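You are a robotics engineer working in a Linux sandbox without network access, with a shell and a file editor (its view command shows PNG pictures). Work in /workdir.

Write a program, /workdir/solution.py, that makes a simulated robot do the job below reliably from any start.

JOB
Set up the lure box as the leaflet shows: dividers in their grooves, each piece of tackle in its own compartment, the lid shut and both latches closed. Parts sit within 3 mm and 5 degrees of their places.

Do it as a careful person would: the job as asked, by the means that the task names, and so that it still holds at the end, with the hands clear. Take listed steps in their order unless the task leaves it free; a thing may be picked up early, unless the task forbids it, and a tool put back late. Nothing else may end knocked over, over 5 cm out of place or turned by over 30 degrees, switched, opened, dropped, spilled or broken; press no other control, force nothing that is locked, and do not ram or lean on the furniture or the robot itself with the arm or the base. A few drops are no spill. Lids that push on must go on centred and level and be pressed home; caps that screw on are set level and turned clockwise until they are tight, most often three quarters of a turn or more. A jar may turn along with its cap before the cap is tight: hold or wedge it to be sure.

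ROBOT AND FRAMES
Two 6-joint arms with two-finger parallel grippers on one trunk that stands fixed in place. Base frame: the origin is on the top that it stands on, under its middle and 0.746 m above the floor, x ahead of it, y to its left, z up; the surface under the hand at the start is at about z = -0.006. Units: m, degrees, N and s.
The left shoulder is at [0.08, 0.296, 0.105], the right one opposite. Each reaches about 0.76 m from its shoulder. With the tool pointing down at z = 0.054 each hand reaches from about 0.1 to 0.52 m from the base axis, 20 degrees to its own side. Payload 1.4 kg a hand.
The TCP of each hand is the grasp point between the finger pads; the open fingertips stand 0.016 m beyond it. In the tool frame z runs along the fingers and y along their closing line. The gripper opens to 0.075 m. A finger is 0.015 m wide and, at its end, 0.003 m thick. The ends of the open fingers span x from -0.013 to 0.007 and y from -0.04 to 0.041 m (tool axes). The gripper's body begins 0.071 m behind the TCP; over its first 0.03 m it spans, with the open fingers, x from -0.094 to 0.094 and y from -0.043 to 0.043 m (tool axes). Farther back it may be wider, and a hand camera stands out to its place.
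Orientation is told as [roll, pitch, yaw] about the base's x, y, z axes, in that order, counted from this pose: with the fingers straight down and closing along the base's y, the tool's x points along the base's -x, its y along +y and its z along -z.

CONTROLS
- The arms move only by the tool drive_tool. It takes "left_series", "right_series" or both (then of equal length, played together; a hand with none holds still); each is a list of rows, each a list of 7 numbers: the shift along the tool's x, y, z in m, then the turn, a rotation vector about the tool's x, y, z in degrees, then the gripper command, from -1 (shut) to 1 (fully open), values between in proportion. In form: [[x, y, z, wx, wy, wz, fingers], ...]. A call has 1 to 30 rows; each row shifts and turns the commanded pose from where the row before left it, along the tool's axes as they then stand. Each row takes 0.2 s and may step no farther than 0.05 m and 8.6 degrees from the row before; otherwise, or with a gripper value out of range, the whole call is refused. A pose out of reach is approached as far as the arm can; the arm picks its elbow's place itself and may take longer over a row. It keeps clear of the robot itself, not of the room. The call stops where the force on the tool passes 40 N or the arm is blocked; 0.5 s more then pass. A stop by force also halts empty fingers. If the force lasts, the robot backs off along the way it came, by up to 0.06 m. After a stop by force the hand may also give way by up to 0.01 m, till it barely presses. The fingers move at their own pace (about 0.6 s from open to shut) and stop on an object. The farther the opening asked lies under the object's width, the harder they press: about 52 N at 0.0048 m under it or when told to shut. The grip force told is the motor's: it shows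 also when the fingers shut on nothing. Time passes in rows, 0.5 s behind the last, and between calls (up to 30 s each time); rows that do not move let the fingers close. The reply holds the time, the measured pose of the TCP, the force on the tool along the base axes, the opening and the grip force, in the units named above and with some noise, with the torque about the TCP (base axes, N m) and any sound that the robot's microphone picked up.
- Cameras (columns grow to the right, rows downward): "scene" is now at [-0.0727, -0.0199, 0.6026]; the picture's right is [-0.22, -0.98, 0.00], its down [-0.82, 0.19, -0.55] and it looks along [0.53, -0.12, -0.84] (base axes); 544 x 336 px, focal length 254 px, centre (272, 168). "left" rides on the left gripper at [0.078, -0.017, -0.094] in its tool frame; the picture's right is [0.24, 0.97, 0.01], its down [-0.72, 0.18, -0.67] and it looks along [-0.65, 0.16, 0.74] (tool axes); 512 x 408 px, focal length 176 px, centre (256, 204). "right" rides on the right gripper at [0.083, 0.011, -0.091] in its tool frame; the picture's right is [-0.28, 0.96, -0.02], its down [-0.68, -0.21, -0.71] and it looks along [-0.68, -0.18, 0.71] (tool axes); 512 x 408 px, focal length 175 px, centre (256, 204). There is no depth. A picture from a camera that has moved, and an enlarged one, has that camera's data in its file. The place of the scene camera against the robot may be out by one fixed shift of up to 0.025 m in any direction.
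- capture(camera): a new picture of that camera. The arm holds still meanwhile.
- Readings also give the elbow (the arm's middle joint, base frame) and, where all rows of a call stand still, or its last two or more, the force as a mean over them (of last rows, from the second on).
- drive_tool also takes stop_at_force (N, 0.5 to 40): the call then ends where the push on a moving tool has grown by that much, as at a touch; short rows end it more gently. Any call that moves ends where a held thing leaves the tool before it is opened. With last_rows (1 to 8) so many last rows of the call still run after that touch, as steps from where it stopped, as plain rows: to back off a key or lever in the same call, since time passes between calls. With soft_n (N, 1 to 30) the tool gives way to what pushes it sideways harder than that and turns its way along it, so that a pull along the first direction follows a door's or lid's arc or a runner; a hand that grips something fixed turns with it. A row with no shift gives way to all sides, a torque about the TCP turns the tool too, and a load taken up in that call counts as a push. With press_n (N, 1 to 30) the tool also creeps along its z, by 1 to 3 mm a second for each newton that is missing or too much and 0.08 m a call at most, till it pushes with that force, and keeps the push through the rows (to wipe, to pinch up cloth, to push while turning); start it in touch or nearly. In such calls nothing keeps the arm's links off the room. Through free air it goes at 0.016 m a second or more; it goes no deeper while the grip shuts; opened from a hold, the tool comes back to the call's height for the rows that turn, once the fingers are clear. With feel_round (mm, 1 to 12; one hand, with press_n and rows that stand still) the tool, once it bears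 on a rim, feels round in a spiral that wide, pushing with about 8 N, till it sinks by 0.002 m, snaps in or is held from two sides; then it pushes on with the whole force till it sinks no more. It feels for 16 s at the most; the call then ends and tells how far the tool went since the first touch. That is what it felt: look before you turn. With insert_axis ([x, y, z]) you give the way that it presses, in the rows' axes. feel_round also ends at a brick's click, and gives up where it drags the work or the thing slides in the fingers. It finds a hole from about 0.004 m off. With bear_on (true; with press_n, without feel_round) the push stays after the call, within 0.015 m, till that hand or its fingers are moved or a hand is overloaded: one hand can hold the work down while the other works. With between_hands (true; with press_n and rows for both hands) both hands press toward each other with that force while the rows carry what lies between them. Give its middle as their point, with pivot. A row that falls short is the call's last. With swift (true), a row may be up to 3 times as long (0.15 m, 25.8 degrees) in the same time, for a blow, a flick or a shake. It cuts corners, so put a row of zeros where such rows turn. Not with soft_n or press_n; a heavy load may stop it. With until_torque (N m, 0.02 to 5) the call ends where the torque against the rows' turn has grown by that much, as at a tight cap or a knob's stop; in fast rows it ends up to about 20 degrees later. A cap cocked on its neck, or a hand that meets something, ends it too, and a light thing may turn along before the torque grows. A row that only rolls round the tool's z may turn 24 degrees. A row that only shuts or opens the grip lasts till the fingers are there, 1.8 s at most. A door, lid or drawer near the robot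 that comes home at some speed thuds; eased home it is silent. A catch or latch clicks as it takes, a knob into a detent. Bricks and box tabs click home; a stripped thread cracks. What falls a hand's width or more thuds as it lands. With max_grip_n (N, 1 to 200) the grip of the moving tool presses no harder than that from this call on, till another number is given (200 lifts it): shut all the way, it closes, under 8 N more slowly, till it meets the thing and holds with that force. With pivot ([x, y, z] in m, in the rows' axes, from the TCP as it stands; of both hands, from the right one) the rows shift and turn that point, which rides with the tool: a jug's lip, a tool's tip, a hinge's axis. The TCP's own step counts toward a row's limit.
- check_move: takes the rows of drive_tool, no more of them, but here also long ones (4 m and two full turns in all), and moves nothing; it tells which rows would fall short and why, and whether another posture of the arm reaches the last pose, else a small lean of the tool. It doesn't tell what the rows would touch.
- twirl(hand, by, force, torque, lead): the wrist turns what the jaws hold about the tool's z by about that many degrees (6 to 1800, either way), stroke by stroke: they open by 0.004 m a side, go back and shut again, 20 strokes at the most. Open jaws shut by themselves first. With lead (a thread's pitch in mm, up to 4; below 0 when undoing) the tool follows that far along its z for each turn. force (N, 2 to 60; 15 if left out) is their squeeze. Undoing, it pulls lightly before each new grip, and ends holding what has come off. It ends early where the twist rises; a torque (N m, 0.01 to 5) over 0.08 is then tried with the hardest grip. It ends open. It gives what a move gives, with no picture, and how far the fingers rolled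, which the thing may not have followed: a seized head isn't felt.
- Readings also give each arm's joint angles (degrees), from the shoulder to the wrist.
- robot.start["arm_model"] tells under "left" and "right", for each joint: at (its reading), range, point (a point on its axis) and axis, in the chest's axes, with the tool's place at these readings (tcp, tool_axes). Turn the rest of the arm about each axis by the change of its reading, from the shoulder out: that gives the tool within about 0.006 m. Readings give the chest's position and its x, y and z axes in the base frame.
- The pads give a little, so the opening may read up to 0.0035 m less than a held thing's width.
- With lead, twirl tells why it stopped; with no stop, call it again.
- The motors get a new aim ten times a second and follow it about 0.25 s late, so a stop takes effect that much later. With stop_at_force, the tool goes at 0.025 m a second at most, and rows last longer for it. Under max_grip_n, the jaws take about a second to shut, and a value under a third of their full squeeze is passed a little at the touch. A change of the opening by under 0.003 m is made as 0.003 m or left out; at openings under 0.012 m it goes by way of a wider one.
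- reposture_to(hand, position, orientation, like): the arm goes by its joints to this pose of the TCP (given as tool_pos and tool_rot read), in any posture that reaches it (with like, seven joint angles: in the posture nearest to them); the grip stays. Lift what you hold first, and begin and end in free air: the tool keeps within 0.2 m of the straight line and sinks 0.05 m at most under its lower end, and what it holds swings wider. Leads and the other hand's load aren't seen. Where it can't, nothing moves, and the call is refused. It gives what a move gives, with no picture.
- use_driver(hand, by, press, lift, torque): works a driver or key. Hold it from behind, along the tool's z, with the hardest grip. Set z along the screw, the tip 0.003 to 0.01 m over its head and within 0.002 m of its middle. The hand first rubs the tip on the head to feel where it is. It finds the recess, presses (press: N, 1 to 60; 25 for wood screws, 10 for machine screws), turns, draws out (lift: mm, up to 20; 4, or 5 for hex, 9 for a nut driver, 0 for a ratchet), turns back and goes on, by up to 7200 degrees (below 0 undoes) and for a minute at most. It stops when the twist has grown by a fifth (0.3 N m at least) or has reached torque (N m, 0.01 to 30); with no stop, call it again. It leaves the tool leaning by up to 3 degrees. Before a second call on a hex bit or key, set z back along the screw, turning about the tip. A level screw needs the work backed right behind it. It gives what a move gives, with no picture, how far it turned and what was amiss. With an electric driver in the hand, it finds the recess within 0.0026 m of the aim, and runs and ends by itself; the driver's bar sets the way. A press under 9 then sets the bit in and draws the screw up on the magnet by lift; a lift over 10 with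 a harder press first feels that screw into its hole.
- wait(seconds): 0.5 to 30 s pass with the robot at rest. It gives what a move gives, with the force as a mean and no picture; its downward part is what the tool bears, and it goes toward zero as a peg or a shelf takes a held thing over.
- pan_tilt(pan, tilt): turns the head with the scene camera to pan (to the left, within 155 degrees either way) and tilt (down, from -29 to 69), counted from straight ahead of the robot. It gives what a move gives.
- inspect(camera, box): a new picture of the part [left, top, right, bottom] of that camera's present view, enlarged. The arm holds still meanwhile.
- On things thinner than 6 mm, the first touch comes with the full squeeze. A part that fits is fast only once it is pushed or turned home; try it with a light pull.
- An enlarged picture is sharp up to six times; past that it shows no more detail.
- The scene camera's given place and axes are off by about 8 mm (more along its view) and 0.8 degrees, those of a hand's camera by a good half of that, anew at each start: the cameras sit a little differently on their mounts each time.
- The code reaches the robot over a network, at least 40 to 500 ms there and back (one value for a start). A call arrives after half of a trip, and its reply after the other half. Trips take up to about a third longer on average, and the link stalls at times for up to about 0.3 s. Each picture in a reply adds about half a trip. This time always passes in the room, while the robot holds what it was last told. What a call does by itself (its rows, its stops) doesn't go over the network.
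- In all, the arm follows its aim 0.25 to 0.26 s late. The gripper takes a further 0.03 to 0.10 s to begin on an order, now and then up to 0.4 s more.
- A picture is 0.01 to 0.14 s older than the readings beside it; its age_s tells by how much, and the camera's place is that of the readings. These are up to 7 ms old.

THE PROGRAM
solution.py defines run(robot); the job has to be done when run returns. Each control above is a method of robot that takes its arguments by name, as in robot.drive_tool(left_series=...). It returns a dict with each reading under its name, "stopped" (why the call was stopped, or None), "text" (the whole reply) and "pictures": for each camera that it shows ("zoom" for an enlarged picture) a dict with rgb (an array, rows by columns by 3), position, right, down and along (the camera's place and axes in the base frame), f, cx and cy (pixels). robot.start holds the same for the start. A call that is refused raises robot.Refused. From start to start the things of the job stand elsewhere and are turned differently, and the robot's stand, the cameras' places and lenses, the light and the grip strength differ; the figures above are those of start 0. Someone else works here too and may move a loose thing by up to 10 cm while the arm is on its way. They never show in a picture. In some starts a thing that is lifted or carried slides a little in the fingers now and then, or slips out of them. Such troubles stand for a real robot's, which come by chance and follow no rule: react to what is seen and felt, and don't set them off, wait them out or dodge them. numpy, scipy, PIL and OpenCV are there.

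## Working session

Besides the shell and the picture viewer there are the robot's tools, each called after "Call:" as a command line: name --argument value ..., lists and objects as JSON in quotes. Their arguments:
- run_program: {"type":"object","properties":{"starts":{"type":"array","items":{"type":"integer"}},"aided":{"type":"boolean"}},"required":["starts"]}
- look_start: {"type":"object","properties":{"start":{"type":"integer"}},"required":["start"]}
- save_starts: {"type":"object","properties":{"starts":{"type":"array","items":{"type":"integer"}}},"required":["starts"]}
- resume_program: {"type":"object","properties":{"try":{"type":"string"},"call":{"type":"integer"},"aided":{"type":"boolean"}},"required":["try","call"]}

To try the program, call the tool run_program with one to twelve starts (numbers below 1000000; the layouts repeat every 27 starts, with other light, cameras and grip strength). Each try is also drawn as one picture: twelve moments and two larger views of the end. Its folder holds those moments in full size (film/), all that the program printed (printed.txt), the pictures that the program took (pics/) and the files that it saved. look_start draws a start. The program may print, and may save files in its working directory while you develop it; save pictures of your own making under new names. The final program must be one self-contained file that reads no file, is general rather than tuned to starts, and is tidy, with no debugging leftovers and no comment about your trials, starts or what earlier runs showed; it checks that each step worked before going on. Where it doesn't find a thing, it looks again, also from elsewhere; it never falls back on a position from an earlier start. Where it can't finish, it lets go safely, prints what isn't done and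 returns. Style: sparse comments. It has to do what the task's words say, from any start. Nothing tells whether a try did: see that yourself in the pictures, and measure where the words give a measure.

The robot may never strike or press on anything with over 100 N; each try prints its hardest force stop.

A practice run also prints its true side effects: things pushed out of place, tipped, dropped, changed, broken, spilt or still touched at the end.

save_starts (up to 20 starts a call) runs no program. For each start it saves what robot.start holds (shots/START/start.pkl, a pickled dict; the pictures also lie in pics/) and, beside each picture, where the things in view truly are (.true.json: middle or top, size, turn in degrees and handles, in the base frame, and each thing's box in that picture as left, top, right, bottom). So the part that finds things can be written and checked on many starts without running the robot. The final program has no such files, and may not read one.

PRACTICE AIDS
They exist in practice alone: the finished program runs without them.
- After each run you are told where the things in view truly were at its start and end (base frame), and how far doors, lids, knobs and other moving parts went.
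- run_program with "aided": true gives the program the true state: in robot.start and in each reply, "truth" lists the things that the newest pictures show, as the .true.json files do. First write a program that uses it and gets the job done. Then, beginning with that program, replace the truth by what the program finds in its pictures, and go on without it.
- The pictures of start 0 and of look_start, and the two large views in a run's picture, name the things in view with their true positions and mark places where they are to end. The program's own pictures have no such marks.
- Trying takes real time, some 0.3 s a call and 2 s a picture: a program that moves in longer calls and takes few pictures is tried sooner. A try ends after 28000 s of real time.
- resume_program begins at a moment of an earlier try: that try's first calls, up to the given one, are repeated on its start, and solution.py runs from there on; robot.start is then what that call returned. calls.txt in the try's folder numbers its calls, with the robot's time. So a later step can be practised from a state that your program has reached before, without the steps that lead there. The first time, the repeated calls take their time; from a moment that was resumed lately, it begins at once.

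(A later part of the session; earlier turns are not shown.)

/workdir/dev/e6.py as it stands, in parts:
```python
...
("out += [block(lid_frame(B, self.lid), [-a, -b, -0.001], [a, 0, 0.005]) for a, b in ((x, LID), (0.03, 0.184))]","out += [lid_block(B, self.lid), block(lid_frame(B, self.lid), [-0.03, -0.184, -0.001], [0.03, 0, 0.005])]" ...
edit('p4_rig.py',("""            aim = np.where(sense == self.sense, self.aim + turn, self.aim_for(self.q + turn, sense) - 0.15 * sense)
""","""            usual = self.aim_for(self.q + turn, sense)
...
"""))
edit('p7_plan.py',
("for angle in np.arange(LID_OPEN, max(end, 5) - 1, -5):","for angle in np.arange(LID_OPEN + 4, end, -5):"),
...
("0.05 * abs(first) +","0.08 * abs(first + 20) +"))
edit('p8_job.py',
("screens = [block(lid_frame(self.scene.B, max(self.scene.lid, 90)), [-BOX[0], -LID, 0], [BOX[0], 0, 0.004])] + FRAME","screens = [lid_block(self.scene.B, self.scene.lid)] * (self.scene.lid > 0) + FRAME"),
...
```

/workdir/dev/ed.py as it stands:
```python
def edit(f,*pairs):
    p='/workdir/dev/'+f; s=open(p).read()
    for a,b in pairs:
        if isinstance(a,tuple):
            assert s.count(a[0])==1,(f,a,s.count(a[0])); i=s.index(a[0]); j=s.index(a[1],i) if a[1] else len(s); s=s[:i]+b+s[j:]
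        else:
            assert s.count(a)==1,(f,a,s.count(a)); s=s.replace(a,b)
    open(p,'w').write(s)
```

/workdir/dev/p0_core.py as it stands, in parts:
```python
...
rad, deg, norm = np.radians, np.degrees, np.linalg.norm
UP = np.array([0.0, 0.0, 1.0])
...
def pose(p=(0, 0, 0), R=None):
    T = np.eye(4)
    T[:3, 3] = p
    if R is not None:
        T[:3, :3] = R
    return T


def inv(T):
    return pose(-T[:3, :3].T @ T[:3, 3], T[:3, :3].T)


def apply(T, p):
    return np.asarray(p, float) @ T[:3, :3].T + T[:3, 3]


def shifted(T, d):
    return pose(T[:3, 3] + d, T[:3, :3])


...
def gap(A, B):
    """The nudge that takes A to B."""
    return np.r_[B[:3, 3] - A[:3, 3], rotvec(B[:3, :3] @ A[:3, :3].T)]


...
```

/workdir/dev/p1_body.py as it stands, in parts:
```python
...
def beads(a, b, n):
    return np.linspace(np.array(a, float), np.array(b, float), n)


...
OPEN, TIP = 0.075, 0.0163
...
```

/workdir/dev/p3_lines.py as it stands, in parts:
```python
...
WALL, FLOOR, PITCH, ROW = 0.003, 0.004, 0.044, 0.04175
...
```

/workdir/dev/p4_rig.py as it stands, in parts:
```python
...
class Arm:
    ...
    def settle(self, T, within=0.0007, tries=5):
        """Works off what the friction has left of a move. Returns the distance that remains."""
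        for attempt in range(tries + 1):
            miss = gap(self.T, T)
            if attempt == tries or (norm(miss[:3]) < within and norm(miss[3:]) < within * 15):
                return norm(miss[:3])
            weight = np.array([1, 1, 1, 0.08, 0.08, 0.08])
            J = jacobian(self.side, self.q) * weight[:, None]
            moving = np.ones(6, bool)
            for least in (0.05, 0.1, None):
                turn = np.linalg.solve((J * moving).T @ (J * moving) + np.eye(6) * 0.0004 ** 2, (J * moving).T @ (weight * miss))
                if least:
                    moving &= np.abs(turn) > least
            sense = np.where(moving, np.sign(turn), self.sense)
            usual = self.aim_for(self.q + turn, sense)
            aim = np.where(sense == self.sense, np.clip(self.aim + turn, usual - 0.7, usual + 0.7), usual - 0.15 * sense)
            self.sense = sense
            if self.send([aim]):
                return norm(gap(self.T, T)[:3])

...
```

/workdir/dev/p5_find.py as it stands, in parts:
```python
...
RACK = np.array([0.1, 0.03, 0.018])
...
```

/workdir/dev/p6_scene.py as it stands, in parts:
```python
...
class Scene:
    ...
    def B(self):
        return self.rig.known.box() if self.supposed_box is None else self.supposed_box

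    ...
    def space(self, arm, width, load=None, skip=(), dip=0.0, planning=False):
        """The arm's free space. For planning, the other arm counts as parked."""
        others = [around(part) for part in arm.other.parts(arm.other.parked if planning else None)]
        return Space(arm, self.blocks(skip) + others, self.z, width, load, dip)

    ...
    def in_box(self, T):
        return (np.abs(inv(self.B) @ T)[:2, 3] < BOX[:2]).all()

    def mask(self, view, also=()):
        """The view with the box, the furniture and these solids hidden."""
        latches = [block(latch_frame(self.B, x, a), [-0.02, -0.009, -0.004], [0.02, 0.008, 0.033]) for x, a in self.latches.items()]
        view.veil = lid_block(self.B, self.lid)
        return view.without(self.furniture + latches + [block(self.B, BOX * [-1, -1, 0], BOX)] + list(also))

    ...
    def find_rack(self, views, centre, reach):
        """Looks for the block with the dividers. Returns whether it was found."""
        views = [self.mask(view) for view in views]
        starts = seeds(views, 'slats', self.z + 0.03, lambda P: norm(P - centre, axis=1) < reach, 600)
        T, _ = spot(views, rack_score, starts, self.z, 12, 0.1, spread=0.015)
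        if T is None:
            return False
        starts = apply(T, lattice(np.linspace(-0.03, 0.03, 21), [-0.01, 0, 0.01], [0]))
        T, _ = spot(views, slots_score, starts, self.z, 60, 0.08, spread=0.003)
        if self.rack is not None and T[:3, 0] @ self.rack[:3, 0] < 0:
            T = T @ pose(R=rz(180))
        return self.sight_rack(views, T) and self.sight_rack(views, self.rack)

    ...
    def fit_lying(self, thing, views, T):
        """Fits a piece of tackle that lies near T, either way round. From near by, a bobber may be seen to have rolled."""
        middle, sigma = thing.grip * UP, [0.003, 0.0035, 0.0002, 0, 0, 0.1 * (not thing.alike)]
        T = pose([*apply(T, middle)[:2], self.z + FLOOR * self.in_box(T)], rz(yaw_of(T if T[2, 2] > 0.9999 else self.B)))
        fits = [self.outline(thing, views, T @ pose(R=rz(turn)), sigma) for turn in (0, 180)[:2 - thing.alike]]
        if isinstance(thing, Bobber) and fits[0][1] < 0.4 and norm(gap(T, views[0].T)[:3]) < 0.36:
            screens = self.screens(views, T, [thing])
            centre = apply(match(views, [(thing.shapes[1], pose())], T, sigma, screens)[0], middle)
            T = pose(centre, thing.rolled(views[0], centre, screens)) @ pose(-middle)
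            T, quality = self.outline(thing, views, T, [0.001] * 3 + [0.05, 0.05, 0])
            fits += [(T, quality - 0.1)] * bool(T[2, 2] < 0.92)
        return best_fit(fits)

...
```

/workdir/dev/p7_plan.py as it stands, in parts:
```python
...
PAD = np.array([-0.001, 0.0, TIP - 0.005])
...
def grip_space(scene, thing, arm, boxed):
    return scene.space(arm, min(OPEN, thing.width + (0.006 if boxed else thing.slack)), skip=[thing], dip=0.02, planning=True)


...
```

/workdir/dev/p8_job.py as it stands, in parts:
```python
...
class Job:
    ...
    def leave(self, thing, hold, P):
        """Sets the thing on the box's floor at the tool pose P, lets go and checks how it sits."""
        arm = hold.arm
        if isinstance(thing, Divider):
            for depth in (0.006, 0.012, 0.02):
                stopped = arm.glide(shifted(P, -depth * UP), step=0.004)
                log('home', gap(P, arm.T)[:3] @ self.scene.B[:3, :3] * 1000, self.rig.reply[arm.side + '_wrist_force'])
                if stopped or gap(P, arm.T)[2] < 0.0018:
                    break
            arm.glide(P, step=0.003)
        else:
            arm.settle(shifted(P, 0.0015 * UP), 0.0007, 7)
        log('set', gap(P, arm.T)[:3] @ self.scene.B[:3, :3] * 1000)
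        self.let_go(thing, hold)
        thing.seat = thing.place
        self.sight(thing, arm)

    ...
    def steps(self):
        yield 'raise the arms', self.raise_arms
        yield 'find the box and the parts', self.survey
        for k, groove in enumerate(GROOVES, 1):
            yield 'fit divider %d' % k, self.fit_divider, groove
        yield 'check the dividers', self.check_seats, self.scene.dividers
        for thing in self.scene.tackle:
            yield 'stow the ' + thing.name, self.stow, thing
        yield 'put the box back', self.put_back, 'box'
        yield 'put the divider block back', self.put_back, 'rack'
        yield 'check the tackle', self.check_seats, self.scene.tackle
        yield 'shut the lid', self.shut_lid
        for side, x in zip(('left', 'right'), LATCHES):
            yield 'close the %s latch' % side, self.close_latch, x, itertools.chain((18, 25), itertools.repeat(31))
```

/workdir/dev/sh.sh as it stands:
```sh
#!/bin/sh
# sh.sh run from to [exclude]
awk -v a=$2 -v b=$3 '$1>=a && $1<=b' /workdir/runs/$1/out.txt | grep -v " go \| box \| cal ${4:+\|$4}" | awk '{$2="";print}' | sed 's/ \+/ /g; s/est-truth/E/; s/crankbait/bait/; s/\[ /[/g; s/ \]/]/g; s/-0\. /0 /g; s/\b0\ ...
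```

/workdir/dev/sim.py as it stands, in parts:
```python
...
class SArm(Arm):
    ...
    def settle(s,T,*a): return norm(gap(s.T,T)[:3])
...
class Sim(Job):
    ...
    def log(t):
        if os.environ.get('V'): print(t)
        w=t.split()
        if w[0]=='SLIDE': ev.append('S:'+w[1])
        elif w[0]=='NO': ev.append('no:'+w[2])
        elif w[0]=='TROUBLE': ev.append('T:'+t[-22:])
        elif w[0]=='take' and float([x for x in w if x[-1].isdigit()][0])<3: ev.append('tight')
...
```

```bash
cd /workdir/dev; grep -n "LOST" ../runs/040_start302/out.txt | cut -c1-80; awk '/LOST/{f=1} f' ../runs/040_start302/out.txt | grep -v " go \| box \| cal " | head -42 | cut -c1-150; grep -n "^RACK\|RACK =\|RACK,\|SLOTS =" p*.py | head
```

```text
353:637 1081 LOST leader spool 0.000 1.3
637 1081 LOST leader spool 0.000 1.3
right_joint angles: [49.9, 46.0, 0.0, 53.4, 83.5, 89.4, 98.7]
right_elbow: [0.1951, -0.139, 0.289]
right joints allow a turn about the tool's z of: [10.0, -20.0]
chest position: [-0.0001, 0.0002, 0.1049]
chest axes: [[1.0, 0.0, 0.0], [0.0, 1.0, 0.0], [0.0, 0.0, 1.0]]
head pan, tilt: [13.5, 58.0]
637 1081 TROUBLE the leader spool slipped from the fingers
644 1084 seat leader spool 0.119 [-6.8 -0.6 -0.   0.   0.  -0. ] est-truth [ 82.8 249.  -14. ] yaw 0.0 tilt 0
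656 1097 found leader spool [ 0.422 -0.178 -0.004] 0.000 0.802 0.574
658 1100 plan leader spool -inf 9.373 -inf
664 1105 NO SLIDE box
670 1118 SLIDE rack 3.402 [ -7.9  23.7   0.    0.    0.  -15. ] (0, 0, 180) 10.894 []
673 1130 rack [ 0.449 -0.171 -0.005] 161.220 0.477 False 0.676
673 1130 take rack 10.894 right (0, 0, 180) 8.109 moved [-4.2  3.   0.   0.   0.  -0.4] truth: none
679 1142 gripped None 0.004 59.400 [2.9, 1.5, -0.2]
680 1146 slid [ 0.9  0.2  2.3  0.4  0.4 -0.5] [10.3, 2.3, 0.4]
681 1148 SHORT arm can: row 1 (row 1: the arm can't take that pose from this posture; short by 0.0 m and 3.0
683 1151 found leader spool [ 0.407 -0.182 -0.004] 0.000 0.603 0.359
683 1151 rack [ 0.446 -0.191 -0.004] 146.164 0.442 False 0.509
683 1151 after [ 0.4 -0.9  0.1  0.   0.  -0.4]
683 1151 plan leader spool -inf 9.373 -inf
692 1169 found leader spool [ 0.42  -0.189 -0.004] 0.000 0.814 0.540
692 1169 NO SLIDE box
698 1183 SLIDE rack 4.057 [ 0.  0.  0.  0.  0. 30.] (-8, 0, 180) 10.687 []
700 1194 rack [ 0.446 -0.193 -0.004] 145.785 0.464 False 0.547
700 1194 take rack 10.687 right (-8, 0, 180) 8.760 moved [-1.   2.   0.   0.   0.  -0.4] truth: none
703 1202 gripped None 0.001 59.200 [-0.5, 0.7, 2.9]
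704 1207 slid [-1.3 -1.3 -0.7  0.1 -0.2  0.4] [-10.0, -3.7, -0.6]
707 1211 rack [ 0.445 -0.191 -0.004] 175.560 0.474 False 0.410
707 1211 after [ 1.7  0.2  0.   0.   0.  -0.6]
707 1211 plan leader spool 5.814 9.373 7.333
710 1216 sight 0.228
710 1216 found leader spool [ 0.415 -0.204 -0.004] 0.000 0.800 0.238
721 1226 found leader spool [ 0.42  -0.209 -0.004] 0.000 0.781 0.571
723 1229 TROUBLE the leader spool is not where it was
723 1229 plan leader spool -inf 9.373 -inf
729 1235 NO SLIDE box
735 1249 SLIDE rack 2.042 [-51.8  21.1   0.    0.    0.    0. ] (-15, 0, 180) 10.431 []
738 1262 rack [ 0.445 -0.193 -0.004] 175.244 0.464 False 0.425
738 1262 take rack 10.431 right (-15, 0, 180) 8.550 moved [-0.2  2.4  0.   0.   0.  -0.3] truth: none
744 1273 gripped None 0.001 59.200 [-5.1, -1.0, 0.6]
p5_find.py:165:RACK = np.array([0.1, 0.03, 0.018])
p5_find.py:166:SLOTS = (np.arange(6) - 2.5) * 0.034
p6_scene.py:7:RACK_PARTS = [(Shape(corners(block(pose(), RACK * [-1, -1, 0], RACK)), 'wood'), pose())] + [(SLOT_SHAPE, pose([x, 0, 0])) for x in SLOTS]
p6_scene.py:271:        body, near = (view.paint(np.zeros_like(view.hidden), corners(block(T, size * [-1, -1, 0], size))) for size in (RACK, RACK * [1.7, 1, 1]))
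p6_scene.py:282:            if not any(self.in_box(pose(p)) for p in corners(block(T, 0.005 - RACK, RACK - 0.005))):
```

```bash
cd /workdir/dev; ./sh.sh 040_start306 745 900 "hover\|down\|gripped" | cut -c1-140 | head -50
```

```text
749 seat orange bait 0.026 [0.7 0.4 0 0 0 -1.2] E [130. 66.6 3.] yaw 3.1 tilt 155
753 found orange bait [0.027 -0.099 -0.005] -11.747 0.855 0.406
755 plan orange bait 9.402 14.000 11.742
760 sight 0.227
760 found orange bait [0.024 -0.099 -0.005] 168.239 0.946 0.225
760 found orange bait [0.025 -0.1 -0.005] 168.697 0.949 0.262
760 take orange bait 9.402 left (0, 0, 0) moved [-3.6 -0.3 0 0 0 -179.9] E [-1.6 -2.3 -1.] yaw 178.4 tilt 155
760 TROUBLE the orange bait is not where it was
760 plan orange bait 10.029 14.000 12.390
763 sight 0.228
763 found orange bait [0.027 -0.099 -0.005] -11.356 0.939 0.218
763 found orange bait [0.025 -0.099 -0.005] 168.672 0.949 0.265
763 take orange bait 10.029 left (0, 0, 180) 10.558 moved [1.5 0 0 0 0 0.5] E [-3.1 -2.1 -1.] yaw 178.9 tilt 155
784 held 0.380 [-5.2 0 2.2 0 -2.1 -0.5] E [-1.7 2.7 1.] yaw -179.5 tilt 157
809 set [1.933 -0.462 1.86]
814 seat orange bait 0.332 [3.5 1.1 0 0 0 177.9] E [-0.5 2.7 -1.] yaw -0.8 tilt 155
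814 plan orange bait 14.000 14.000 16.800
817 seat orange bait 0.296 [3.5 0.7 0 0 0 178.7] E [-0.5 2.5 -1.] yaw -0.1 tilt 155
817 take orange bait 14.000 left (0, 0, 0) 14.000 moved [-0.5 0.5 0 0 0 0.7] E [-0.5 2.5 -1.] yaw -0.1 tilt 155
834 held 0.190 [1. 0 0.1 0 -0.3 1.3] E [-0.7 2.4 -0.9] yaw -0.8 tilt 155
835 BARRED left hand would fall short: row 4 (row 4: joint 6 at its end (1 is at the shoulder); short by 0.019 m and 2.0 degrees; no clear p
836 SHORT arm can: row 12 (row 12: joint 6 at its end (1 is at the shoulder); short by 0.004 m and 1.0
846 held 0.181 [1.1 -1.2 0.1 0 -0.4 -1.] E [3.2 -2.8 -1.] yaw -1.6 tilt 154
858 set [0.696 -0.061 1.191]
862 seat orange bait 0.233 [0.1 -0.6 0 0 0 -0.8] E [2.4 -2.4 -1.] yaw -1.5 tilt 155
862 == stow the blue bait
862 plan blue bait 14.000 14.000 16.800
866 sight 0.467
866 take blue bait 14.000 right (0, 0, 0) 14.000 moved [-5.6 -0.7 0.4 0 0 0.6] E [-0.6 0.2 -0.] yaw -0.4
877 held 0.455 [-2.2 -1.2 -0.1 0 1.1 -2.1] E [2.4 1.7 0.5] yaw 0.4 tilt 1
886 set [0.232 -0.602 1.491]
890 seat blue bait 0.474 [0.7 -0.9 0 0 0 0.1] E [3.2 1.7 -0.] yaw 0.4
890 == stow the white bait
890 plan white bait 13.760 14.000 16.512
896 sight -0.005
896 found white bait [0.093 0.063 -0.005] -17.929 0.554 0.110
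```

```bash
cd /workdir/dev; cat > /tmp/e.py <<'E'
import sys; sys.path.insert(0,'/workdir/dev')
from ed import edit
edit('p4_rig.py',("""            miss = gap(self.T, T)
            if attempt == tries or (norm(miss[:3]) < within and norm(miss[3:]) < within * 15):
""","""            miss = gap(self.T, T)
            if attempt == tries or max(norm(miss[:3]), norm(miss[3:]) / 15) < within * (1 + attempt / tries):
"""))
edit('p8_job.py',("""            arm.settle(shifted(P, 0.0015 * UP), 0.0007, 7)
""","""            arm.settle(shifted(P, 0.0015 * UP), 0.0007, 6)
            log('near', gap(P, arm.T)[:3] @ self.scene.B[:3, :3] * 1000)
            for _ in range(3):
                if gap(P, arm.T)[2] > 0.0007:
                    arm.settle(P, 0, 1)
"""),("""self.check_seats, self.scene.tackle
""","""self.check_seats, self.scene.dividers + self.scene.tackle
"""),("'check the tackle'","'check the filled box'"))
edit('p7_plan.py',("""    return scene.space(arm, min(OPEN, thing.width + (0.006 if boxed else thing.slack)), skip=[thing], dip=0.02, planning=True)
""","""    \"\"\"The free space for a hand at the thing. Nothing else may come between the fingers with a piece of tackle.\"\"\"
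    width = min(OPEN, thing.width + (0.006 if boxed else thing.slack))
    span = beads(*([PAD[0], side * (width / 2 - 0.003), PAD[2], 0.003] for side in (-1, 1)), 11) if thing in scene.tackle else None
    return scene.space(arm, width, span, [thing], dip=0.02, planning=True)
"""))
edit('p6_scene.py',("""    def mask(self, view, also=()):
""","""    def on_rack(self, T, margin=0.0):
        return self.rack is not None and (np.abs(inv(self.rack) @ T)[:2, 3] < RACK[:2] + margin).all()

    def mask(self, view, also=()):
"""),("""            return False
        T, quality = self.fit_lying(thing, views, T)
""","""            return False
        ray = gap(shifted(T, thing.level * UP), views[0].T)[:3]
        raised = shifted(T, ray * RACK[2] / ray[2])
        T, quality = self.fit_lying(thing, views, raised if self.on_rack(raised) and self.on_rack(T, 0.4 * thing.width) else T)
"""),("self.z + FLOOR * self.in_box(T)]","self.z + ground]"),("""        T = pose([*apply(T, middle)[:2], self.z""","""        ground = FLOOR if self.in_box(T) else RACK[2] * self.on_rack(T)
        T = pose([*apply(T, middle)[:2], self.z"""))
E
python3 /tmp/e.py && ./mk.sh r10 && grep -n "ground" p6_scene.py; timeout 280 python3 sim.py 1 216 2>&1 | tail -3
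```

```text
343:        ground = FLOOR if self.in_box(T) else RACK[2] * self.on_rack(T)
344:        T = pose([*apply(T, middle)[:2], self.z + ground], rz(yaw_of(T if T[2, 2] > 0.9999 else self.B)))
216 1 31s d5 S:rack | yb stop | st stop | bc calleft | wc stop | bb S:rack
```

Call:
run_program --starts '[302,304,307,416,417,418,419,420,421]' --aided true

```text
start 302: the program ran to its end; ended at 1833 s after 1274 calls; force stops 0; side effects: none; picture: runs/041_start302/film.png
truly, at the start (base frame, m): lure box middle [0.278, 0.109, 0.014], turned 99.0 degrees; divider middle [0.441, -0.135, 0.017], turned -4.0 degrees; divider middle [0.475, -0.137, 0.017], turned -4.0 degrees; divider middle [0.509, -0.14, 0.017], turned -4.0 degrees; divider middle [0.542, -0.142, 0.017], turned -4.0 degrees; divider middle [0.576, -0.145, 0.017], turned -4.0 degrees; divider middle [0.61, -0.148, 0.017], turned -4.0 degrees; round bobber middle [0.717, -0.149, 0.008], turned -128.0 degrees; split shot tub middle [0.428, -0.041, 0.005], turned 84.0 degrees; round bobber middle [0.219, -0.198, 0.008], turned 117.0 degrees; swivel tub middle [0.117, -0.18, 0.005], turned -101.0 degrees; leader spool middle [0.37, -0.236, 0.0], turned 12.0 degrees; small crankbait middle [0.006, 0.134, 0.0], turned -82.0 degrees; small crankbait middle [0.293, -0.129, 0.0], turned -16.0 degrees; small crankbait middle [0.105, -0.105, 0.0], turned 99.0 degrees; right lure box latch middle [0.368, 0.199, 0.019], turned to 70.0 degrees (shut 0.0, open 70.0)
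truly, at the end (base frame, m): lure box middle [0.247, 0.109, 0.014], turned 42.0 degrees; divider middle [0.208, 0.022, 0.015], turned -138.0 degrees; divider middle [0.24, 0.051, 0.015], turned -138.0 degrees; divider middle [0.273, 0.08, 0.015], turned -138.0 degrees; divider middle [0.305, 0.11, 0.015], turned -138.0 degrees; divider middle [0.185, 0.113, 0.015], turned 42.0 degrees; divider middle [0.25, 0.172, 0.015], turned 42.0 degrees; round bobber middle [0.664, -0.173, 0.005], turned -12.0 degrees; split shot tub middle [0.428, -0.041, 0.005], turned 84.0 degrees; round bobber middle [0.219, -0.198, 0.008], turned 117.0 degrees; swivel tub middle [0.117, -0.18, 0.005], turned -101.0 degrees; leader spool middle [0.37, -0.236, 0.0], turned 12.0 degrees; small crankbait middle [0.006, 0.134, 0.0], turned -82.0 degrees; small crankbait middle [0.293, -0.129, 0.0], turned -16.0 degrees; small crankbait middle [0.105, -0.105, 0.0], turned 99.0 degrees; lure box lid middle [0.149, 0.218, 0.102], turned to 130.0 degrees (shut 0.0, open 130.0)
truly, parts that move: right lure box latch turns from 0 (shut) to 70 (open) degrees: 70 at the start, 70 to 70 on the way, 70 at the end; lure box lid turns from 0 (shut) to 130 (open) degrees: 130 at the start, 130 to 130 on the way, 130 at the end; left lure box latch turns from 0 (shut) to 70 (open) degrees: 70 at the start, 70 to 70 on the way, 70 at the end
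Could not stow the red bobber: the red bobber is not where it was.
Not done: stow the red bobber; stow the split shot tub; stow the yellow bobber; stow the swivel tub; stow the leader spool; stow the orange crankbait; stow the blue crankbait; stow the white crankbait; put the box back; put the divider block back; check the filled box; shut the lid; close the left latch; close the right latch.
END 1777 288 336

start 304: the program ran to its end; ended at 1322 s after 718 calls; force stops 0; side effects: none; picture: runs/041_start304/film.png
truly, at the start (base frame, m): lure box middle [0.346, -0.062, 0.019], turned -42.0 degrees; divider middle [0.43, -0.313, 0.022], turned -39.0 degrees; divider middle [0.456, -0.334, 0.022], turned -39.0 degrees; divider middle [0.483, -0.356, 0.022], turned -39.0 degrees; divider middle [0.509, -0.377, 0.022], turned -39.0 degrees; divider middle [0.536, -0.399, 0.022], turned -39.0 degrees; divider middle [0.562, -0.42, 0.022], turned -39.0 degrees; round bobber middle [0.495, -0.186, 0.014], turned -95.0 degrees; split shot tub middle [0.304, -0.251, 0.011], turned -120.0 degrees; round bobber middle [0.625, -0.296, 0.014], turned -123.0 degrees; swivel tub middle [0.611, -0.167, 0.011], turned -134.0 degrees; leader spool middle [0.03, -0.158, 0.006], turned 153.0 degrees; small crankbait middle [0.199, -0.117, 0.006], turned 140.0 degrees; small crankbait middle [0.155, 0.089, 0.006], turned -100.0 degrees; small crankbait middle [0.343, 0.179, 0.006], turned 163.0 degrees; right lure box latch middle [0.333, -0.188, 0.025], turned to 70.0 degrees (shut 0.0, open 70.0)
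truly, at the end (base frame, m): lure box middle [0.345, -0.062, 0.019], turned -42.0 degrees; divider middle [0.286, -0.061, 0.02], turned -42.0 degrees; divider middle [0.253, -0.032, 0.02], turned -42.0 degrees; divider middle [0.319, -0.09, 0.02], turned -42.0 degrees; divider middle [0.352, -0.12, 0.02], turned -42.0 degrees; divider middle [0.343, 0.001, 0.02], turned -42.0 degrees; divider middle [0.408, -0.057, 0.02], turned -42.0 degrees; round bobber middle [0.236, -0.016, 0.018], turned 42.0 degrees; split shot tub middle [0.269, -0.047, 0.015], turned -162.0 degrees; round bobber middle [0.302, -0.075, 0.018], turned -166.0 degrees; swivel tub middle [0.335, -0.107, 0.015], turned -176.0 degrees; leader spool middle [0.386, -0.149, 0.01], turned 127.0 degrees; small crankbait middle [0.307, 0.028, 0.01], turned -43.0 degrees; small crankbait middle [0.374, -0.03, 0.01], turned -43.0 degrees; small crankbait middle [0.439, -0.088, 0.01], turned -41.0 degrees
truly, parts that move: right lure box latch turns from 0 (shut) to 70 (open) degrees: 70 at the start, 0 to 70 on the way, -0 at the end; lure box lid turns from 0 (shut) to 130 (open) degrees: 130 at the start, 83.3 to 130 on the way, 83.3 at the end; left lure box latch turns from 0 (shut) to 70 (open) degrees: 70 at the start, -0 to 70 on the way, -0 at the end
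END 1355 142 283

start 307: the program ran to its end; ended at 1125 s after 712 calls; force stops 0; side effects: none; picture: runs/041_start307/film.png
truly, at the start (base frame, m): lure box middle [0.332, -0.058, 0.02], turned -45.0 degrees; divider middle [0.398, -0.317, 0.023], turned -8.0 degrees; divider middle [0.431, -0.322, 0.023], turned -8.0 degrees; divider middle [0.465, -0.327, 0.023], turned -8.0 degrees; divider middle [0.499, -0.332, 0.023], turned -8.0 degrees; divider middle [0.532, -0.336, 0.023], turned -8.0 degrees; divider middle [0.566, -0.341, 0.023], turned -8.0 degrees; split shot tub middle [0.499, -0.202, 0.012], turned -178.0 degrees; round bobber middle [0.652, -0.364, 0.015], turned 139.0 degrees; swivel tub middle [0.296, -0.335, 0.012], turned -121.0 degrees; leader spool middle [0.174, -0.187, 0.007], turned 37.0 degrees; small crankbait middle [0.038, -0.096, 0.007], turned 31.0 degrees; small crankbait middle [0.216, 0.207, 0.007], turned 123.0 degrees; small crankbait middle [0.18, 0.101, 0.007], turned 47.0 degrees; divider block middle [0.481, -0.329, 0.007], turned -8.0 degrees; right lure box latch middle [0.313, -0.184, 0.026], turned to 70.0 degrees (shut 0.0, open 70.0)
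truly, at the end (base frame, m): lure box middle [0.332, -0.056, 0.02], turned -44.0 degrees; divider middle [0.337, -0.115, 0.021], turned 136.0 degrees; divider middle [0.274, -0.053, 0.021], turned -44.0 degrees; divider middle [0.242, -0.022, 0.021], turned -44.0 degrees; divider middle [0.305, -0.084, 0.021], turned -44.0 degrees; divider middle [0.332, 0.006, 0.021], turned -44.0 degrees; divider middle [0.396, -0.055, 0.021], turned -45.0 degrees; round bobber middle [0.227, -0.008, 0.019], turned -11.0 degrees; split shot tub middle [0.257, -0.038, 0.016], turned 137.0 degrees; round bobber middle [0.291, -0.067, 0.018], turned 161.0 degrees; swivel tub middle [0.321, -0.098, 0.016], turned -166.0 degrees; leader spool middle [0.369, -0.145, 0.011], turned 82.0 degrees; small crankbait middle [0.3, 0.037, 0.011], turned -44.0 degrees; small crankbait middle [0.363, -0.027, 0.011], turned -45.0 degrees; small crankbait middle [0.425, -0.087, 0.011], turned -44.0 degrees
truly, parts that move: right lure box latch turns from 0 (shut) to 70 (open) degrees: 70 at the start, -0 to 70 on the way, -0 at the end; lure box lid turns from 0 (shut) to 130 (open) degrees: 130 at the start, 92.7 to 130 on the way, 92.7 at the end; left lure box latch turns from 0 (shut) to 70 (open) degrees: 70 at the start, -0 to 70 on the way, -0 at the end
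END 1229 152 326

start 416: the program ran to its end; ended at 1366 s after 767 calls; force stops 0; side effects: none; picture: runs/041_start416/film.png
truly, at the start (base frame, m): lure box middle [0.436, -0.202, 0.016], turned -4.0 degrees; divider middle [0.316, -0.39, 0.019], turned -133.0 degrees; divider middle [0.293, -0.415, 0.019], turned -133.0 degrees; divider middle [0.27, -0.44, 0.019], turned -133.0 degrees; divider middle [0.246, -0.464, 0.019], turned -133.0 degrees; divider middle [0.223, -0.489, 0.019], turned -133.0 degrees; divider middle [0.2, -0.514, 0.019], turned -133.0 degrees; round bobber middle [0.192, -0.647, 0.011], turned -99.0 degrees; split shot tub middle [0.129, -0.4, 0.008], turned 152.0 degrees; round bobber middle [0.195, -0.082, 0.011], turned 99.0 degrees; swivel tub middle [0.339, -0.47, 0.008], turned -171.0 degrees; leader spool middle [0.427, -0.427, 0.003], turned 111.0 degrees; small crankbait middle [0.39, -0.025, 0.003], turned 112.0 degrees; small crankbait middle [0.318, 0.001, 0.003], turned -76.0 degrees; small crankbait middle [0.278, 0.074, 0.003], turned -115.0 degrees; lead weight middle [0.388, 0.344, 0.005], turned -108.0 degrees
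truly, at the end (base frame, m): lure box middle [0.456, -0.224, 0.016], turned -18.0 degrees; divider middle [0.428, -0.167, 0.017], turned 162.0 degrees; divider middle [0.36, -0.233, 0.017], turned -18.0 degrees; divider middle [0.512, -0.194, 0.017], turned 162.0 degrees; divider middle [0.444, -0.26, 0.017], turned -18.0 degrees; divider middle [0.486, -0.274, 0.017], turned 162.0 degrees; divider middle [0.402, -0.246, 0.017], turned -18.0 degrees; round bobber middle [0.339, -0.226, 0.015], turned -118.0 degrees; split shot tub middle [0.381, -0.239, 0.012], turned 74.0 degrees; round bobber middle [0.424, -0.254, 0.015], turned 81.0 degrees; swivel tub middle [0.466, -0.267, 0.012], turned 171.0 degrees; leader spool middle [0.528, -0.287, 0.007], turned 137.0 degrees; small crankbait middle [0.385, -0.155, 0.007], turned -18.0 degrees; small crankbait middle [0.469, -0.182, 0.007], turned -17.0 degrees; small crankbait middle [0.553, -0.209, 0.007], turned -19.0 degrees; pine post middle [-0.404, -0.583, 0.011], turned 166.0 degrees
truly, parts that move: left lure box latch turns from 0 (shut) to 70 (open) degrees: 70 at the start, -0 to 70 on the way, -0 at the end; right lure box latch turns from 0 (shut) to 70 (open) degrees: 70 at the start, -0 to 70 on the way, -0 at the end; lure box lid turns from 0 (shut) to 130 (open) degrees: 130 at the start, 94.4 to 130 on the way, 94.4 at the end
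END 1380 137 381

start 417: the program ran to its end; ended at 1244 s after 771 calls; force stops 0; side effects: none; picture: runs/041_start417/film.png
truly, at the start (base frame, m): lure box middle [0.278, 0.016, 0.02], turned -15.0 degrees; divider middle [0.434, -0.163, 0.023], turned 5.0 degrees; divider middle [0.467, -0.16, 0.023], turned 5.0 degrees; divider middle [0.501, -0.157, 0.023], turned 5.0 degrees; divider middle [0.535, -0.154, 0.023], turned 5.0 degrees; divider middle [0.569, -0.151, 0.023], turned 5.0 degrees; divider middle [0.603, -0.148, 0.023], turned 5.0 degrees; round bobber middle [0.502, -0.324, 0.015], turned 70.0 degrees; split shot tub middle [0.458, -0.297, 0.012], turned 46.0 degrees; round bobber middle [0.72, -0.185, 0.015], turned -35.0 degrees; swivel tub middle [0.141, 0.171, 0.012], turned 91.0 degrees; leader spool middle [0.344, -0.204, 0.007], turned -130.0 degrees; small crankbait middle [0.279, -0.199, 0.007], turned -121.0 degrees; small crankbait middle [-0.024, 0.106, 0.007], turned 157.0 degrees; small crankbait middle [0.102, -0.14, 0.007], turned 11.0 degrees; lure box lid middle [0.315, 0.158, 0.109], turned to 130.0 degrees (shut 0.0, open 130.0)
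truly, at the end (base frame, m): lure box middle [0.277, 0.015, 0.02], turned -15.0 degrees; divider middle [0.182, 0.001, 0.021], turned 165.0 degrees; divider middle [0.224, -0.011, 0.021], turned 165.0 degrees; divider middle [0.267, -0.022, 0.021], turned 165.0 degrees; divider middle [0.309, -0.033, 0.021], turned -15.0 degrees; divider middle [0.246, 0.07, 0.021], turned -15.0 degrees; divider middle [0.331, 0.048, 0.021], turned -15.0 degrees; round bobber middle [0.16, 0.006, 0.019], turned -121.0 degrees; split shot tub middle [0.201, -0.004, 0.016], turned 31.0 degrees; round bobber middle [0.244, -0.016, 0.019], turned -21.0 degrees; swivel tub middle [0.289, -0.027, 0.016], turned -74.0 degrees; leader spool middle [0.352, -0.044, 0.011], turned -161.0 degrees; small crankbait middle [0.204, 0.079, 0.011], turned -15.0 degrees; small crankbait middle [0.29, 0.057, 0.011], turned -14.0 degrees; small crankbait middle [0.371, 0.034, 0.011], turned -16.0 degrees; lure box lid middle [0.277, 0.017, 0.045], turned to -0.0 degrees (shut 0.0, open 130.0)
truly, parts that move: lure box lid turns from 0 (shut) to 130 (open) degrees: 130 at the start, -0 to 130 on the way, -0 at the end; left lure box latch turns from 0 (shut) to 70 (open) degrees: 70 at the start, -0 to 70 on the way, -0 at the end; right lure box latch turns from 0 (shut) to 70 (open) degrees: 70 at the start, -0 to 70 on the way, -0 at the end
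END 1258 141 339

start 418: the program ran to its end; ended at 1424 s after 838 calls; force stops 0; side effects: none; picture: runs/041_start418/film.png
truly, at the start (base frame, m): lure box middle [0.283, -0.579, 0.017], turned -93.0 degrees; divider middle [0.07, -0.755, 0.02], turned -113.0 degrees; divider middle [0.056, -0.786, 0.02], turned -113.0 degrees; divider middle [0.043, -0.817, 0.02], turned -113.0 degrees; divider middle [0.029, -0.848, 0.02], turned -113.0 degrees; divider middle [0.016, -0.88, 0.02], turned -113.0 degrees; divider middle [0.002, -0.911, 0.02], turned -113.0 degrees; round bobber middle [0.411, -0.738, 0.011], turned -3.0 degrees; split shot tub middle [0.333, -0.807, 0.008], turned 66.0 degrees; round bobber middle [0.166, -0.743, 0.011], turned 80.0 degrees; leader spool middle [0.229, -0.808, 0.003], turned -5.0 degrees; small crankbait middle [0.307, -0.39, 0.003], turned -166.0 degrees; small crankbait middle [0.102, -0.489, 0.003], turned 41.0 degrees; small crankbait middle [0.225, -0.251, 0.003], turned 117.0 degrees; lure lower shell middle [0.268, 0.277, 0.019], turned -96.0 degrees; treble hook middle [0.291, 0.459, 0.003], turned -102.0 degrees
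truly, at the end (base frame, m): lure box middle [0.282, -0.581, 0.017], turned -81.0 degrees; divider middle [0.23, -0.501, 0.018], turned 99.0 degrees; divider middle [0.319, -0.531, 0.018], turned -81.0 degrees; divider middle [0.334, -0.617, 0.018], turned -81.0 degrees; round bobber middle [0.226, -0.479, 0.015], turned 25.0 degrees; small crankbait middle [0.311, -0.487, 0.007], turned -80.0 degrees; small crankbait middle [0.325, -0.573, 0.007], turned -80.0 degrees; lure lower shell middle [0.268, 0.277, 0.019], turned -96.0 degrees; treble hook middle [0.291, 0.459, 0.003], turned -102.0 degrees; lead weight middle [0.314, 0.082, 0.006], turned -96.0 degrees; leaflet middle [0.68, 0.237, 0.138], turned -96.0 degrees; lead weight middle [0.339, 0.075, 0.006], turned -64.0 degrees; brass rattle middle [0.267, 0.081, 0.006], turned -96.0 degrees; treble hook middle [0.296, 0.517, 0.003], turned -97.0 degrees; divider block middle [0.037, -0.829, 0.003], turned -114.0 degrees; brass rattle middle [0.301, 0.047, 0.006], turned -50.0 degrees
truly, parts that move: left lure box latch turns from 0 (shut) to 70 (open) degrees: 70 at the start, -0 to 70 on the way, -0 at the end; right lure box latch turns from 0 (shut) to 70 (open) degrees: 70 at the start, -0 to 70 on the way, -0 at the end; lure box lid turns from 0 (shut) to 130 (open) degrees: 130 at the start, -0 to 130 on the way, -0 at the end
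END 1429 153 378

start 419: the program ran to its end; ended at 1076 s after 648 calls; force stops 0; side effects: none; picture: runs/041_start419/film.png
truly, at the start (base frame, m): lure box middle [0.365, -0.132, 0.014], turned -49.0 degrees; divider middle [0.353, -0.404, 0.017], turned -50.0 degrees; divider middle [0.366, -0.436, 0.017], turned -50.0 degrees; divider middle [0.397, -0.455, 0.017], turned -50.0 degrees; divider middle [0.419, -0.481, 0.017], turned -50.0 degrees; divider middle [0.44, -0.506, 0.017], turned -50.0 degrees; divider middle [0.463, -0.533, 0.017], turned -50.0 degrees; round bobber middle [0.561, -0.323, 0.009], turned 123.0 degrees; split shot tub middle [0.227, 0.006, 0.006], turned 20.0 degrees; round bobber middle [0.519, -0.439, 0.009], turned 95.0 degrees; swivel tub middle [0.649, -0.326, 0.006], turned 152.0 degrees; leader spool middle [0.228, -0.378, 0.001], turned 114.0 degrees; small crankbait middle [0.094, -0.071, 0.001], turned -152.0 degrees; small crankbait middle [0.231, 0.112, 0.001], turned -171.0 degrees; small crankbait middle [0.156, -0.218, 0.001], turned 2.0 degrees; lure box lid middle [0.476, -0.036, 0.103], turned to 130.0 degrees (shut 0.0, open 130.0)
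truly, at the end (base frame, m): lure box middle [0.367, -0.132, 0.014], turned -49.0 degrees; divider middle [0.367, -0.19, 0.015], turned -49.0 degrees; divider middle [0.309, -0.124, 0.015], turned 131.0 degrees; divider middle [0.372, -0.069, 0.015], turned -49.0 degrees; divider middle [0.338, -0.157, 0.015], turned 131.0 degrees; divider middle [0.281, -0.091, 0.015], turned 131.0 degrees; divider middle [0.43, -0.135, 0.015], turned -49.0 degrees; round bobber middle [0.266, -0.075, 0.013], turned 75.0 degrees; split shot tub middle [0.294, -0.107, 0.01], turned -29.0 degrees; round bobber middle [0.324, -0.14, 0.013], turned -134.0 degrees; swivel tub middle [0.353, -0.173, 0.01], turned 102.0 degrees; leader spool middle [0.397, -0.224, 0.005], turned 153.0 degrees; small crankbait middle [0.342, -0.036, 0.005], turned -49.0 degrees; small crankbait middle [0.403, -0.105, 0.005], turned -50.0 degrees; small crankbait middle [0.457, -0.169, 0.005], turned -49.0 degrees
truly, parts that move: lure box lid turns from 0 (shut) to 130 (open) degrees: 130 at the start, 93 to 130 on the way, 93 at the end; right lure box latch turns from 0 (shut) to 70 (open) degrees: 70 at the start, -0 to 70 on the way, -0 at the end; left lure box latch turns from 0 (shut) to 70 (open) degrees: 70 at the start, -0 to 70 on the way, -0 at the end
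END 1171 118 331

start 420: the program ran to its end; ended at 1880 s after 1628 calls; force stops 0; side effects: none; picture: runs/041_start420/film.png
truly, at the start (base frame, m): lure box middle [0.332, -0.118, 0.022], turned -38.0 degrees; divider middle [0.422, -0.283, 0.025], turned -31.0 degrees; divider middle [0.451, -0.3, 0.025], turned -31.0 degrees; divider middle [0.48, -0.318, 0.025], turned -31.0 degrees; divider middle [0.509, -0.336, 0.025], turned -31.0 degrees; divider middle [0.538, -0.353, 0.025], turned -31.0 degrees; divider middle [0.567, -0.371, 0.025], turned -31.0 degrees; round bobber middle [0.223, -0.231, 0.016], turned -156.0 degrees; split shot tub middle [0.127, 0.075, 0.013], turned -57.0 degrees; round bobber middle [0.147, -0.239, 0.016], turned -139.0 degrees; swivel tub middle [0.537, -0.235, 0.013], turned -10.0 degrees; leader spool middle [0.427, -0.527, 0.008], turned 37.0 degrees; small crankbait middle [0.361, 0.073, 0.008], turned 115.0 degrees; small crankbait middle [0.175, 0.166, 0.008], turned -122.0 degrees; small crankbait middle [0.091, -0.15, 0.008], turned -87.0 degrees; right lure box latch middle [0.329, -0.245, 0.028], turned to 70.0 degrees (shut 0.0, open 70.0)
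truly, at the end (base frame, m): lure box middle [0.332, -0.118, 0.022], turned -38.0 degrees; divider middle [0.239, -0.095, 0.023], turned -38.0 degrees; divider middle [0.274, -0.122, 0.023], turned -38.0 degrees; divider middle [0.309, -0.149, 0.023], turned -38.0 degrees; divider middle [0.344, -0.175, 0.023], turned -37.0 degrees; divider middle [0.325, -0.055, 0.023], turned -38.0 degrees; divider middle [0.395, -0.109, 0.023], turned -38.0 degrees; round bobber middle [0.22, -0.082, 0.02], turned 165.0 degrees; split shot tub middle [0.256, -0.109, 0.017], turned -95.0 degrees; round bobber middle [0.292, -0.135, 0.02], turned 18.0 degrees; swivel tub middle [0.325, -0.162, 0.017], turned -47.0 degrees; leader spool middle [0.379, -0.203, 0.012], turned 60.0 degrees; small crankbait middle [0.361, 0.073, 0.008], turned 115.0 degrees; small crankbait middle [0.175, 0.166, 0.008], turned -122.0 degrees; small crankbait middle [0.091, -0.15, 0.008], turned -87.0 degrees; lure box lid middle [0.422, -0.002, 0.111], turned to 130.0 degrees (shut 0.0, open 130.0)
truly, parts that move: right lure box latch turns from 0 (shut) to 70 (open) degrees: 70 at the start, 70 to 70 on the way, 70 at the end; lure box lid turns from 0 (shut) to 130 (open) degrees: 130 at the start, 130 to 130 on the way, 130 at the end; left lure box latch turns from 0 (shut) to 70 (open) degrees: 70 at the start, 70 to 70 on the way, 70 at the end
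Could not stow the orange crankbait: the orange crankbait is not to be seen.
Not done: stow the orange crankbait; stow the blue crankbait; stow the white crankbait; put the box back; put the divider block back; check the filled box; shut the lid; close the left latch; close the right latch.
END 1794 179 384

start 421: the program ran to its end; ended at 869 s after 676 calls; force stops 0; side effects: none; picture: runs/041_start421/film.png
truly, at the start (base frame, m): lure box middle [0.314, -0.123, 0.021], turned -63.0 degrees; divider middle [0.227, -0.36, 0.023], turned -88.0 degrees; divider middle [0.242, -0.393, 0.024], turned -88.0 degrees; divider middle [0.244, -0.427, 0.024], turned -88.0 degrees; divider middle [0.245, -0.461, 0.024], turned -88.0 degrees; divider middle [0.262, -0.494, 0.024], turned -89.0 degrees; divider middle [0.247, -0.529, 0.024], turned -88.0 degrees; round bobber middle [0.044, -0.085, 0.015], turned -6.0 degrees; split shot tub middle [0.389, -0.494, 0.012], turned -177.0 degrees; round bobber middle [0.189, -0.185, 0.015], turned -149.0 degrees; swivel tub middle [0.436, -0.277, 0.012], turned 96.0 degrees; leader spool middle [0.52, -0.49, 0.007], turned -42.0 degrees; small crankbait middle [0.165, 0.09, 0.007], turned -20.0 degrees; small crankbait middle [0.275, 0.15, 0.007], turned 28.0 degrees; small crankbait middle [0.063, 0.14, 0.007], turned -164.0 degrees; divider block middle [0.244, -0.443, 0.007], turned -88.0 degrees
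truly, at the end (base frame, m): lure box middle [0.313, -0.123, 0.021], turned -63.0 degrees; divider middle [0.239, -0.063, 0.022], turned -63.0 degrees; divider middle [0.279, -0.141, 0.022], turned -63.0 degrees; divider middle [0.299, -0.181, 0.022], turned -63.0 degrees; divider middle [0.334, -0.063, 0.022], turned -63.0 degrees; divider middle [0.26, -0.102, 0.022], turned -63.0 degrees; divider middle [0.374, -0.142, 0.022], turned -63.0 degrees; round bobber middle [0.229, -0.043, 0.019], turned -9.0 degrees; split shot tub middle [0.251, -0.084, 0.016], turned -109.0 degrees; round bobber middle [0.269, -0.121, 0.019], turned 147.0 degrees; swivel tub middle [0.29, -0.16, 0.016], turned 33.0 degrees; leader spool middle [0.32, -0.219, 0.011], turned -105.0 degrees; small crankbait middle [0.312, -0.025, 0.011], turned -62.0 degrees; small crankbait middle [0.353, -0.106, 0.011], turned -62.0 degrees; small crankbait middle [0.063, 0.14, 0.007], turned -164.0 degrees; pine post middle [-0.119, -0.832, 0.015], turned -141.0 degrees
truly, parts that move: right lure box latch turns from 0 (shut) to 70 (open) degrees: 70 at the start, 70 to 70 on the way, 70 at the end; left lure box latch turns from 0 (shut) to 70 (open) degrees: 70 at the start, 70 to 70 on the way, 70 at the end; lure box lid turns from 0 (shut) to 130 (open) degrees: 130 at the start, 130 to 130 on the way, 130 at the end
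Could not stow the white crankbait: the white crankbait is out of reach.
Not done: stow the white crankbait; put the box back; put the divider block back; check the filled box; shut the lid; close the left latch; close the right latch.
END 1029 150 346
```

```bash
cd /workdir/dev; python3 st.py 041; python3 k18.py 041; (python3 snap.py 041_start421 041_start302 041_start420 > /tmp/snap.txt 2>&1 &)
```

```text
302 1271 | d4@135 SLIDE:box 4 T:rs did not get hold of divider | d5@191 SLIDE:rack  | d6@238 SLIDE:box 6 | rb@400 T:red bobber is not where it was++ many T:red bobber is not where it was+ NO: SLIDE:rack  T:red bobber is not where it was++++ NO:+ T:red bobber is not where it was FAILED:
304 715 | yb@273 T:low bobber is not where it was T:w bobber has turned in fingers many T:w bobber has turned in fingers | st@357 T:swivel tub is not where it was many | ls@442 T:d not get hold of leader spool | wc@585 T: crankbait is not where it was | sl@663 H:thud | ll@685 H:click+
307 709 | d6@187 SLIDE:rack  | yb@352 T:w bobber has turned in fingers many | sl@659 H:thud | ll@680 H:click+
416 764 | oc@481 SLIDE:box 8 | sl@713 H:thud | ll@732 H:click+
417 768 | d5@180 SLIDE:rack  | st@416 T:did not get hold of swivel tub | ls@510 T:ader spool is not where it was | bb@673 SLIDE:rack  | sl@715 H:thud | ll@738 H:click+
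418 835 | d4@191 SLIDE:rack + | rb@317 SLIDE:box 9 many | st@463 T:t shot tub is not where it was | bc@684 T: crankbait is not where it was | bb@751 SLIDE:rack  | sl@786 H:thud | ll@807 H:click+
419 645 | ls@401 T:ader spool is not where it was | sl@593 H:thud | ll@615 H:click+
420 1625 | oc@673 T:ge crankbait is not to be seen+++++++++++ FAILED:
421 673 | st@270 STOPPED:anded pose is now measured one LOST: T: shot tub slipped from fingers | wc@537 T: crankbait is not where it was NO:+ T:hite crankbait is out of reach NO:+ T:hite crankbait is out of reach many NO:+ T:hite crankbait is out of reach NO:+ T:hite crankbait is out of reach NO:+ T:hite crankbait is out of reach NO:+ T:hite crankbait is out of reach NO:+ T:hite crankbait is out of reach NO:+ T:hite crankbait is out of reach NO:+ T:hite crankbait is out of reach NO:+ T:hite crankbait is out of reach NO:+ T:hite crankbait is out of reach FAILED:
bobber first=True n=15 est-set sd [1.9 0.8] redo 0.80 seatE sd [0.7 0.5] heldE-seatE sd [1.6 0.5]  rest sd [0.9 0.8]
bobber first=False n=14 est-set sd [0.4 0.7] redo 0.14 seatE sd [1.  0.6]
tub first=True n=16 est-set sd [0.8 0.5] redo 0.31 seatE sd [0.7 0.5] heldE-seatE sd [0.9 0.4]  rest sd [0.7 0.5]
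tub first=False n=3 est-set sd [0.3 0.4] redo 0.33 seatE sd [1.3 0.3]
spool first=True n=8 est-set sd [0.4 0.5] redo 0.00 seatE sd [0.5 0.6] heldE-seatE sd [0.5 1.2]  rest sd [0.5 0.9]
crankbait first=True n=20 est-set sd [1.3 0.8] redo 0.35 seatE sd [1.7 0.6] heldE-seatE sd [1.2 0.7]  rest sd [0.7 0.7]
crankbait first=False n=4 est-set sd [0.4 0.5] redo 0.00 seatE sd [2.1 0.3]
```

```bash
cd /workdir/dev; grep -n "orange\|white c\|blue c" ../runs/041_start420/out.txt | head -30 | cut -c1-150; echo; awk '/== stow the white/{f=1} f' ../runs/041_start421/out.txt | grep -v " go \| box \| cal " | head -12 | cut -c1-150
```

```text
18:48 56 found orange crankbait [0.354 0.087 0.   ] -52.852 0.574 0.098
23:48 56 found blue crankbait [0.18  0.167 0.   ] -122.631 0.997 0.313
24:48 56 found white crankbait [0.361 0.074 0.   ] 117.330 0.789 0.220
225:419 543 found white crankbait [0.342 0.037 0.002] -122.832 0.678 0.139
254:472 604 found white crankbait [0.357 0.073 0.002] 117.726 0.729 0.212
325:589 758 == stow the orange crankbait
328:597 768 seat orange crankbait 0.014 [-3.2  2.7  0.   0.   0.  -4.3] est-truth [   4.8 -120.4    4. ] yaw -157.0 tilt 0
340:673 851 TROUBLE the orange crankbait is not to be seen
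343:680 855 seat orange crankbait 0.049 [ 4.3 -0.9 -0.   0.   0.   0.4] est-truth [  12.2 -124.1    4. ] yaw -152.3 tilt 0
355:757 945 TROUBLE the orange crankbait is not to be seen
358:764 949 seat orange crankbait 0.055 [ 4.3 -0.9 -0.   0.   0.  -1. ] est-truth [  12.2 -124.1    4. ] yaw -153.6 tilt 0
370:843 1038 TROUBLE the orange crankbait is not to be seen
373:853 1047 seat orange crankbait 0.057 [ 3.9 -0.5 -0.   0.   0.   2.7] est-truth [  12.  -123.6    4. ] yaw -150.0 tilt 0
385:929 1130 TROUBLE the orange crankbait is not to be seen
388:936 1134 seat orange crankbait 0.054 [ 4.  -0.6 -0.   0.   0.  -2.4] est-truth [  12.1 -123.7    4. ] yaw -155.1 tilt 0
400:1015 1221 TROUBLE the orange crankbait is not to be seen
403:1025 1231 seat orange crankbait 0.046 [  6.4  -0.9  -0.    0.    0.  177.9] est-truth [  14.5 -124.     4. ] yaw 25.2 tilt 0
415:1102 1316 TROUBLE the orange crankbait is not to be seen
418:1109 1320 seat orange crankbait 0.047 [ 3.9  0.4 -0.   0.   0.  -1.6] est-truth [  11.9 -122.7    4. ] yaw -154.3 tilt 0
430:1185 1400 TROUBLE the orange crankbait is not to be seen
433:1192 1404 seat orange crankbait 0.044 [-4.   3.5  0.   0.   0.  -3.6] est-truth [   4.1 -119.6    4. ] yaw -156.3 tilt 0
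445:1271 1490 TROUBLE the orange crankbait is not to be seen
448:1281 1500 seat orange crankbait 0.051 [ 4.5 -1.3 -0.   0.   0.   0.5] est-truth [  12.6 -124.4    4. ] yaw -152.2 tilt 0
460:1360 1587 TROUBLE the orange crankbait is not to be seen
463:1370 1596 seat orange crankbait 0.036 [-3.3  3.4  0.   0.   0.  -1.9] est-truth [   4.7 -119.7    4. ] yaw -154.6 tilt 0
475:1446 1676 TROUBLE the orange crankbait is not to be seen
478:1453 1680 seat orange crankbait 0.050 [ 4.3 -0.1 -0.   0.   0.   1.3] est-truth [  12.4 -123.2    4. ] yaw -151.4 tilt 0
490:1532 1768 TROUBLE the orange crankbait is not to be seen
493:1542 1777 seat orange crankbait 0.045 [ 3.9 -0.9  0.   0.   0.  -1.3] est-truth [  12. -124.    4.] yaw -154.0 tilt 0
505:1621 1868 TROUBLE the orange crankbait is not to be seen

523 736 == stow the white crankbait
523 736 plan white crankbait 2.403 14.000 -inf
531 751 stopover 2.260 [ 0.18  0.08 -0.  ]
537 766 sight 0.251
537 766 take white crankbait -0.385 right (-36, 15, 180) None moved [-5.1 -1.3 -0.3  0.   0.  -1.7] est-truth [0.7 5.8 0. ] yaw -0.4 tilt 0
537 766 TROUBLE the white crankbait is not where it was
537 766 plan white crankbait -inf 14.000 -inf
547 782 found white crankbait [ 0.064  0.143 -0.   ] -164.138 0.962 0.311
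547 782 NO SLIDE box
553 786 found white crankbait [ 0.064  0.143 -0.   ] -164.143 0.966 0.310
553 786 NO SLIDE rack
553 786 TROUBLE the white crankbait is out of reach
```

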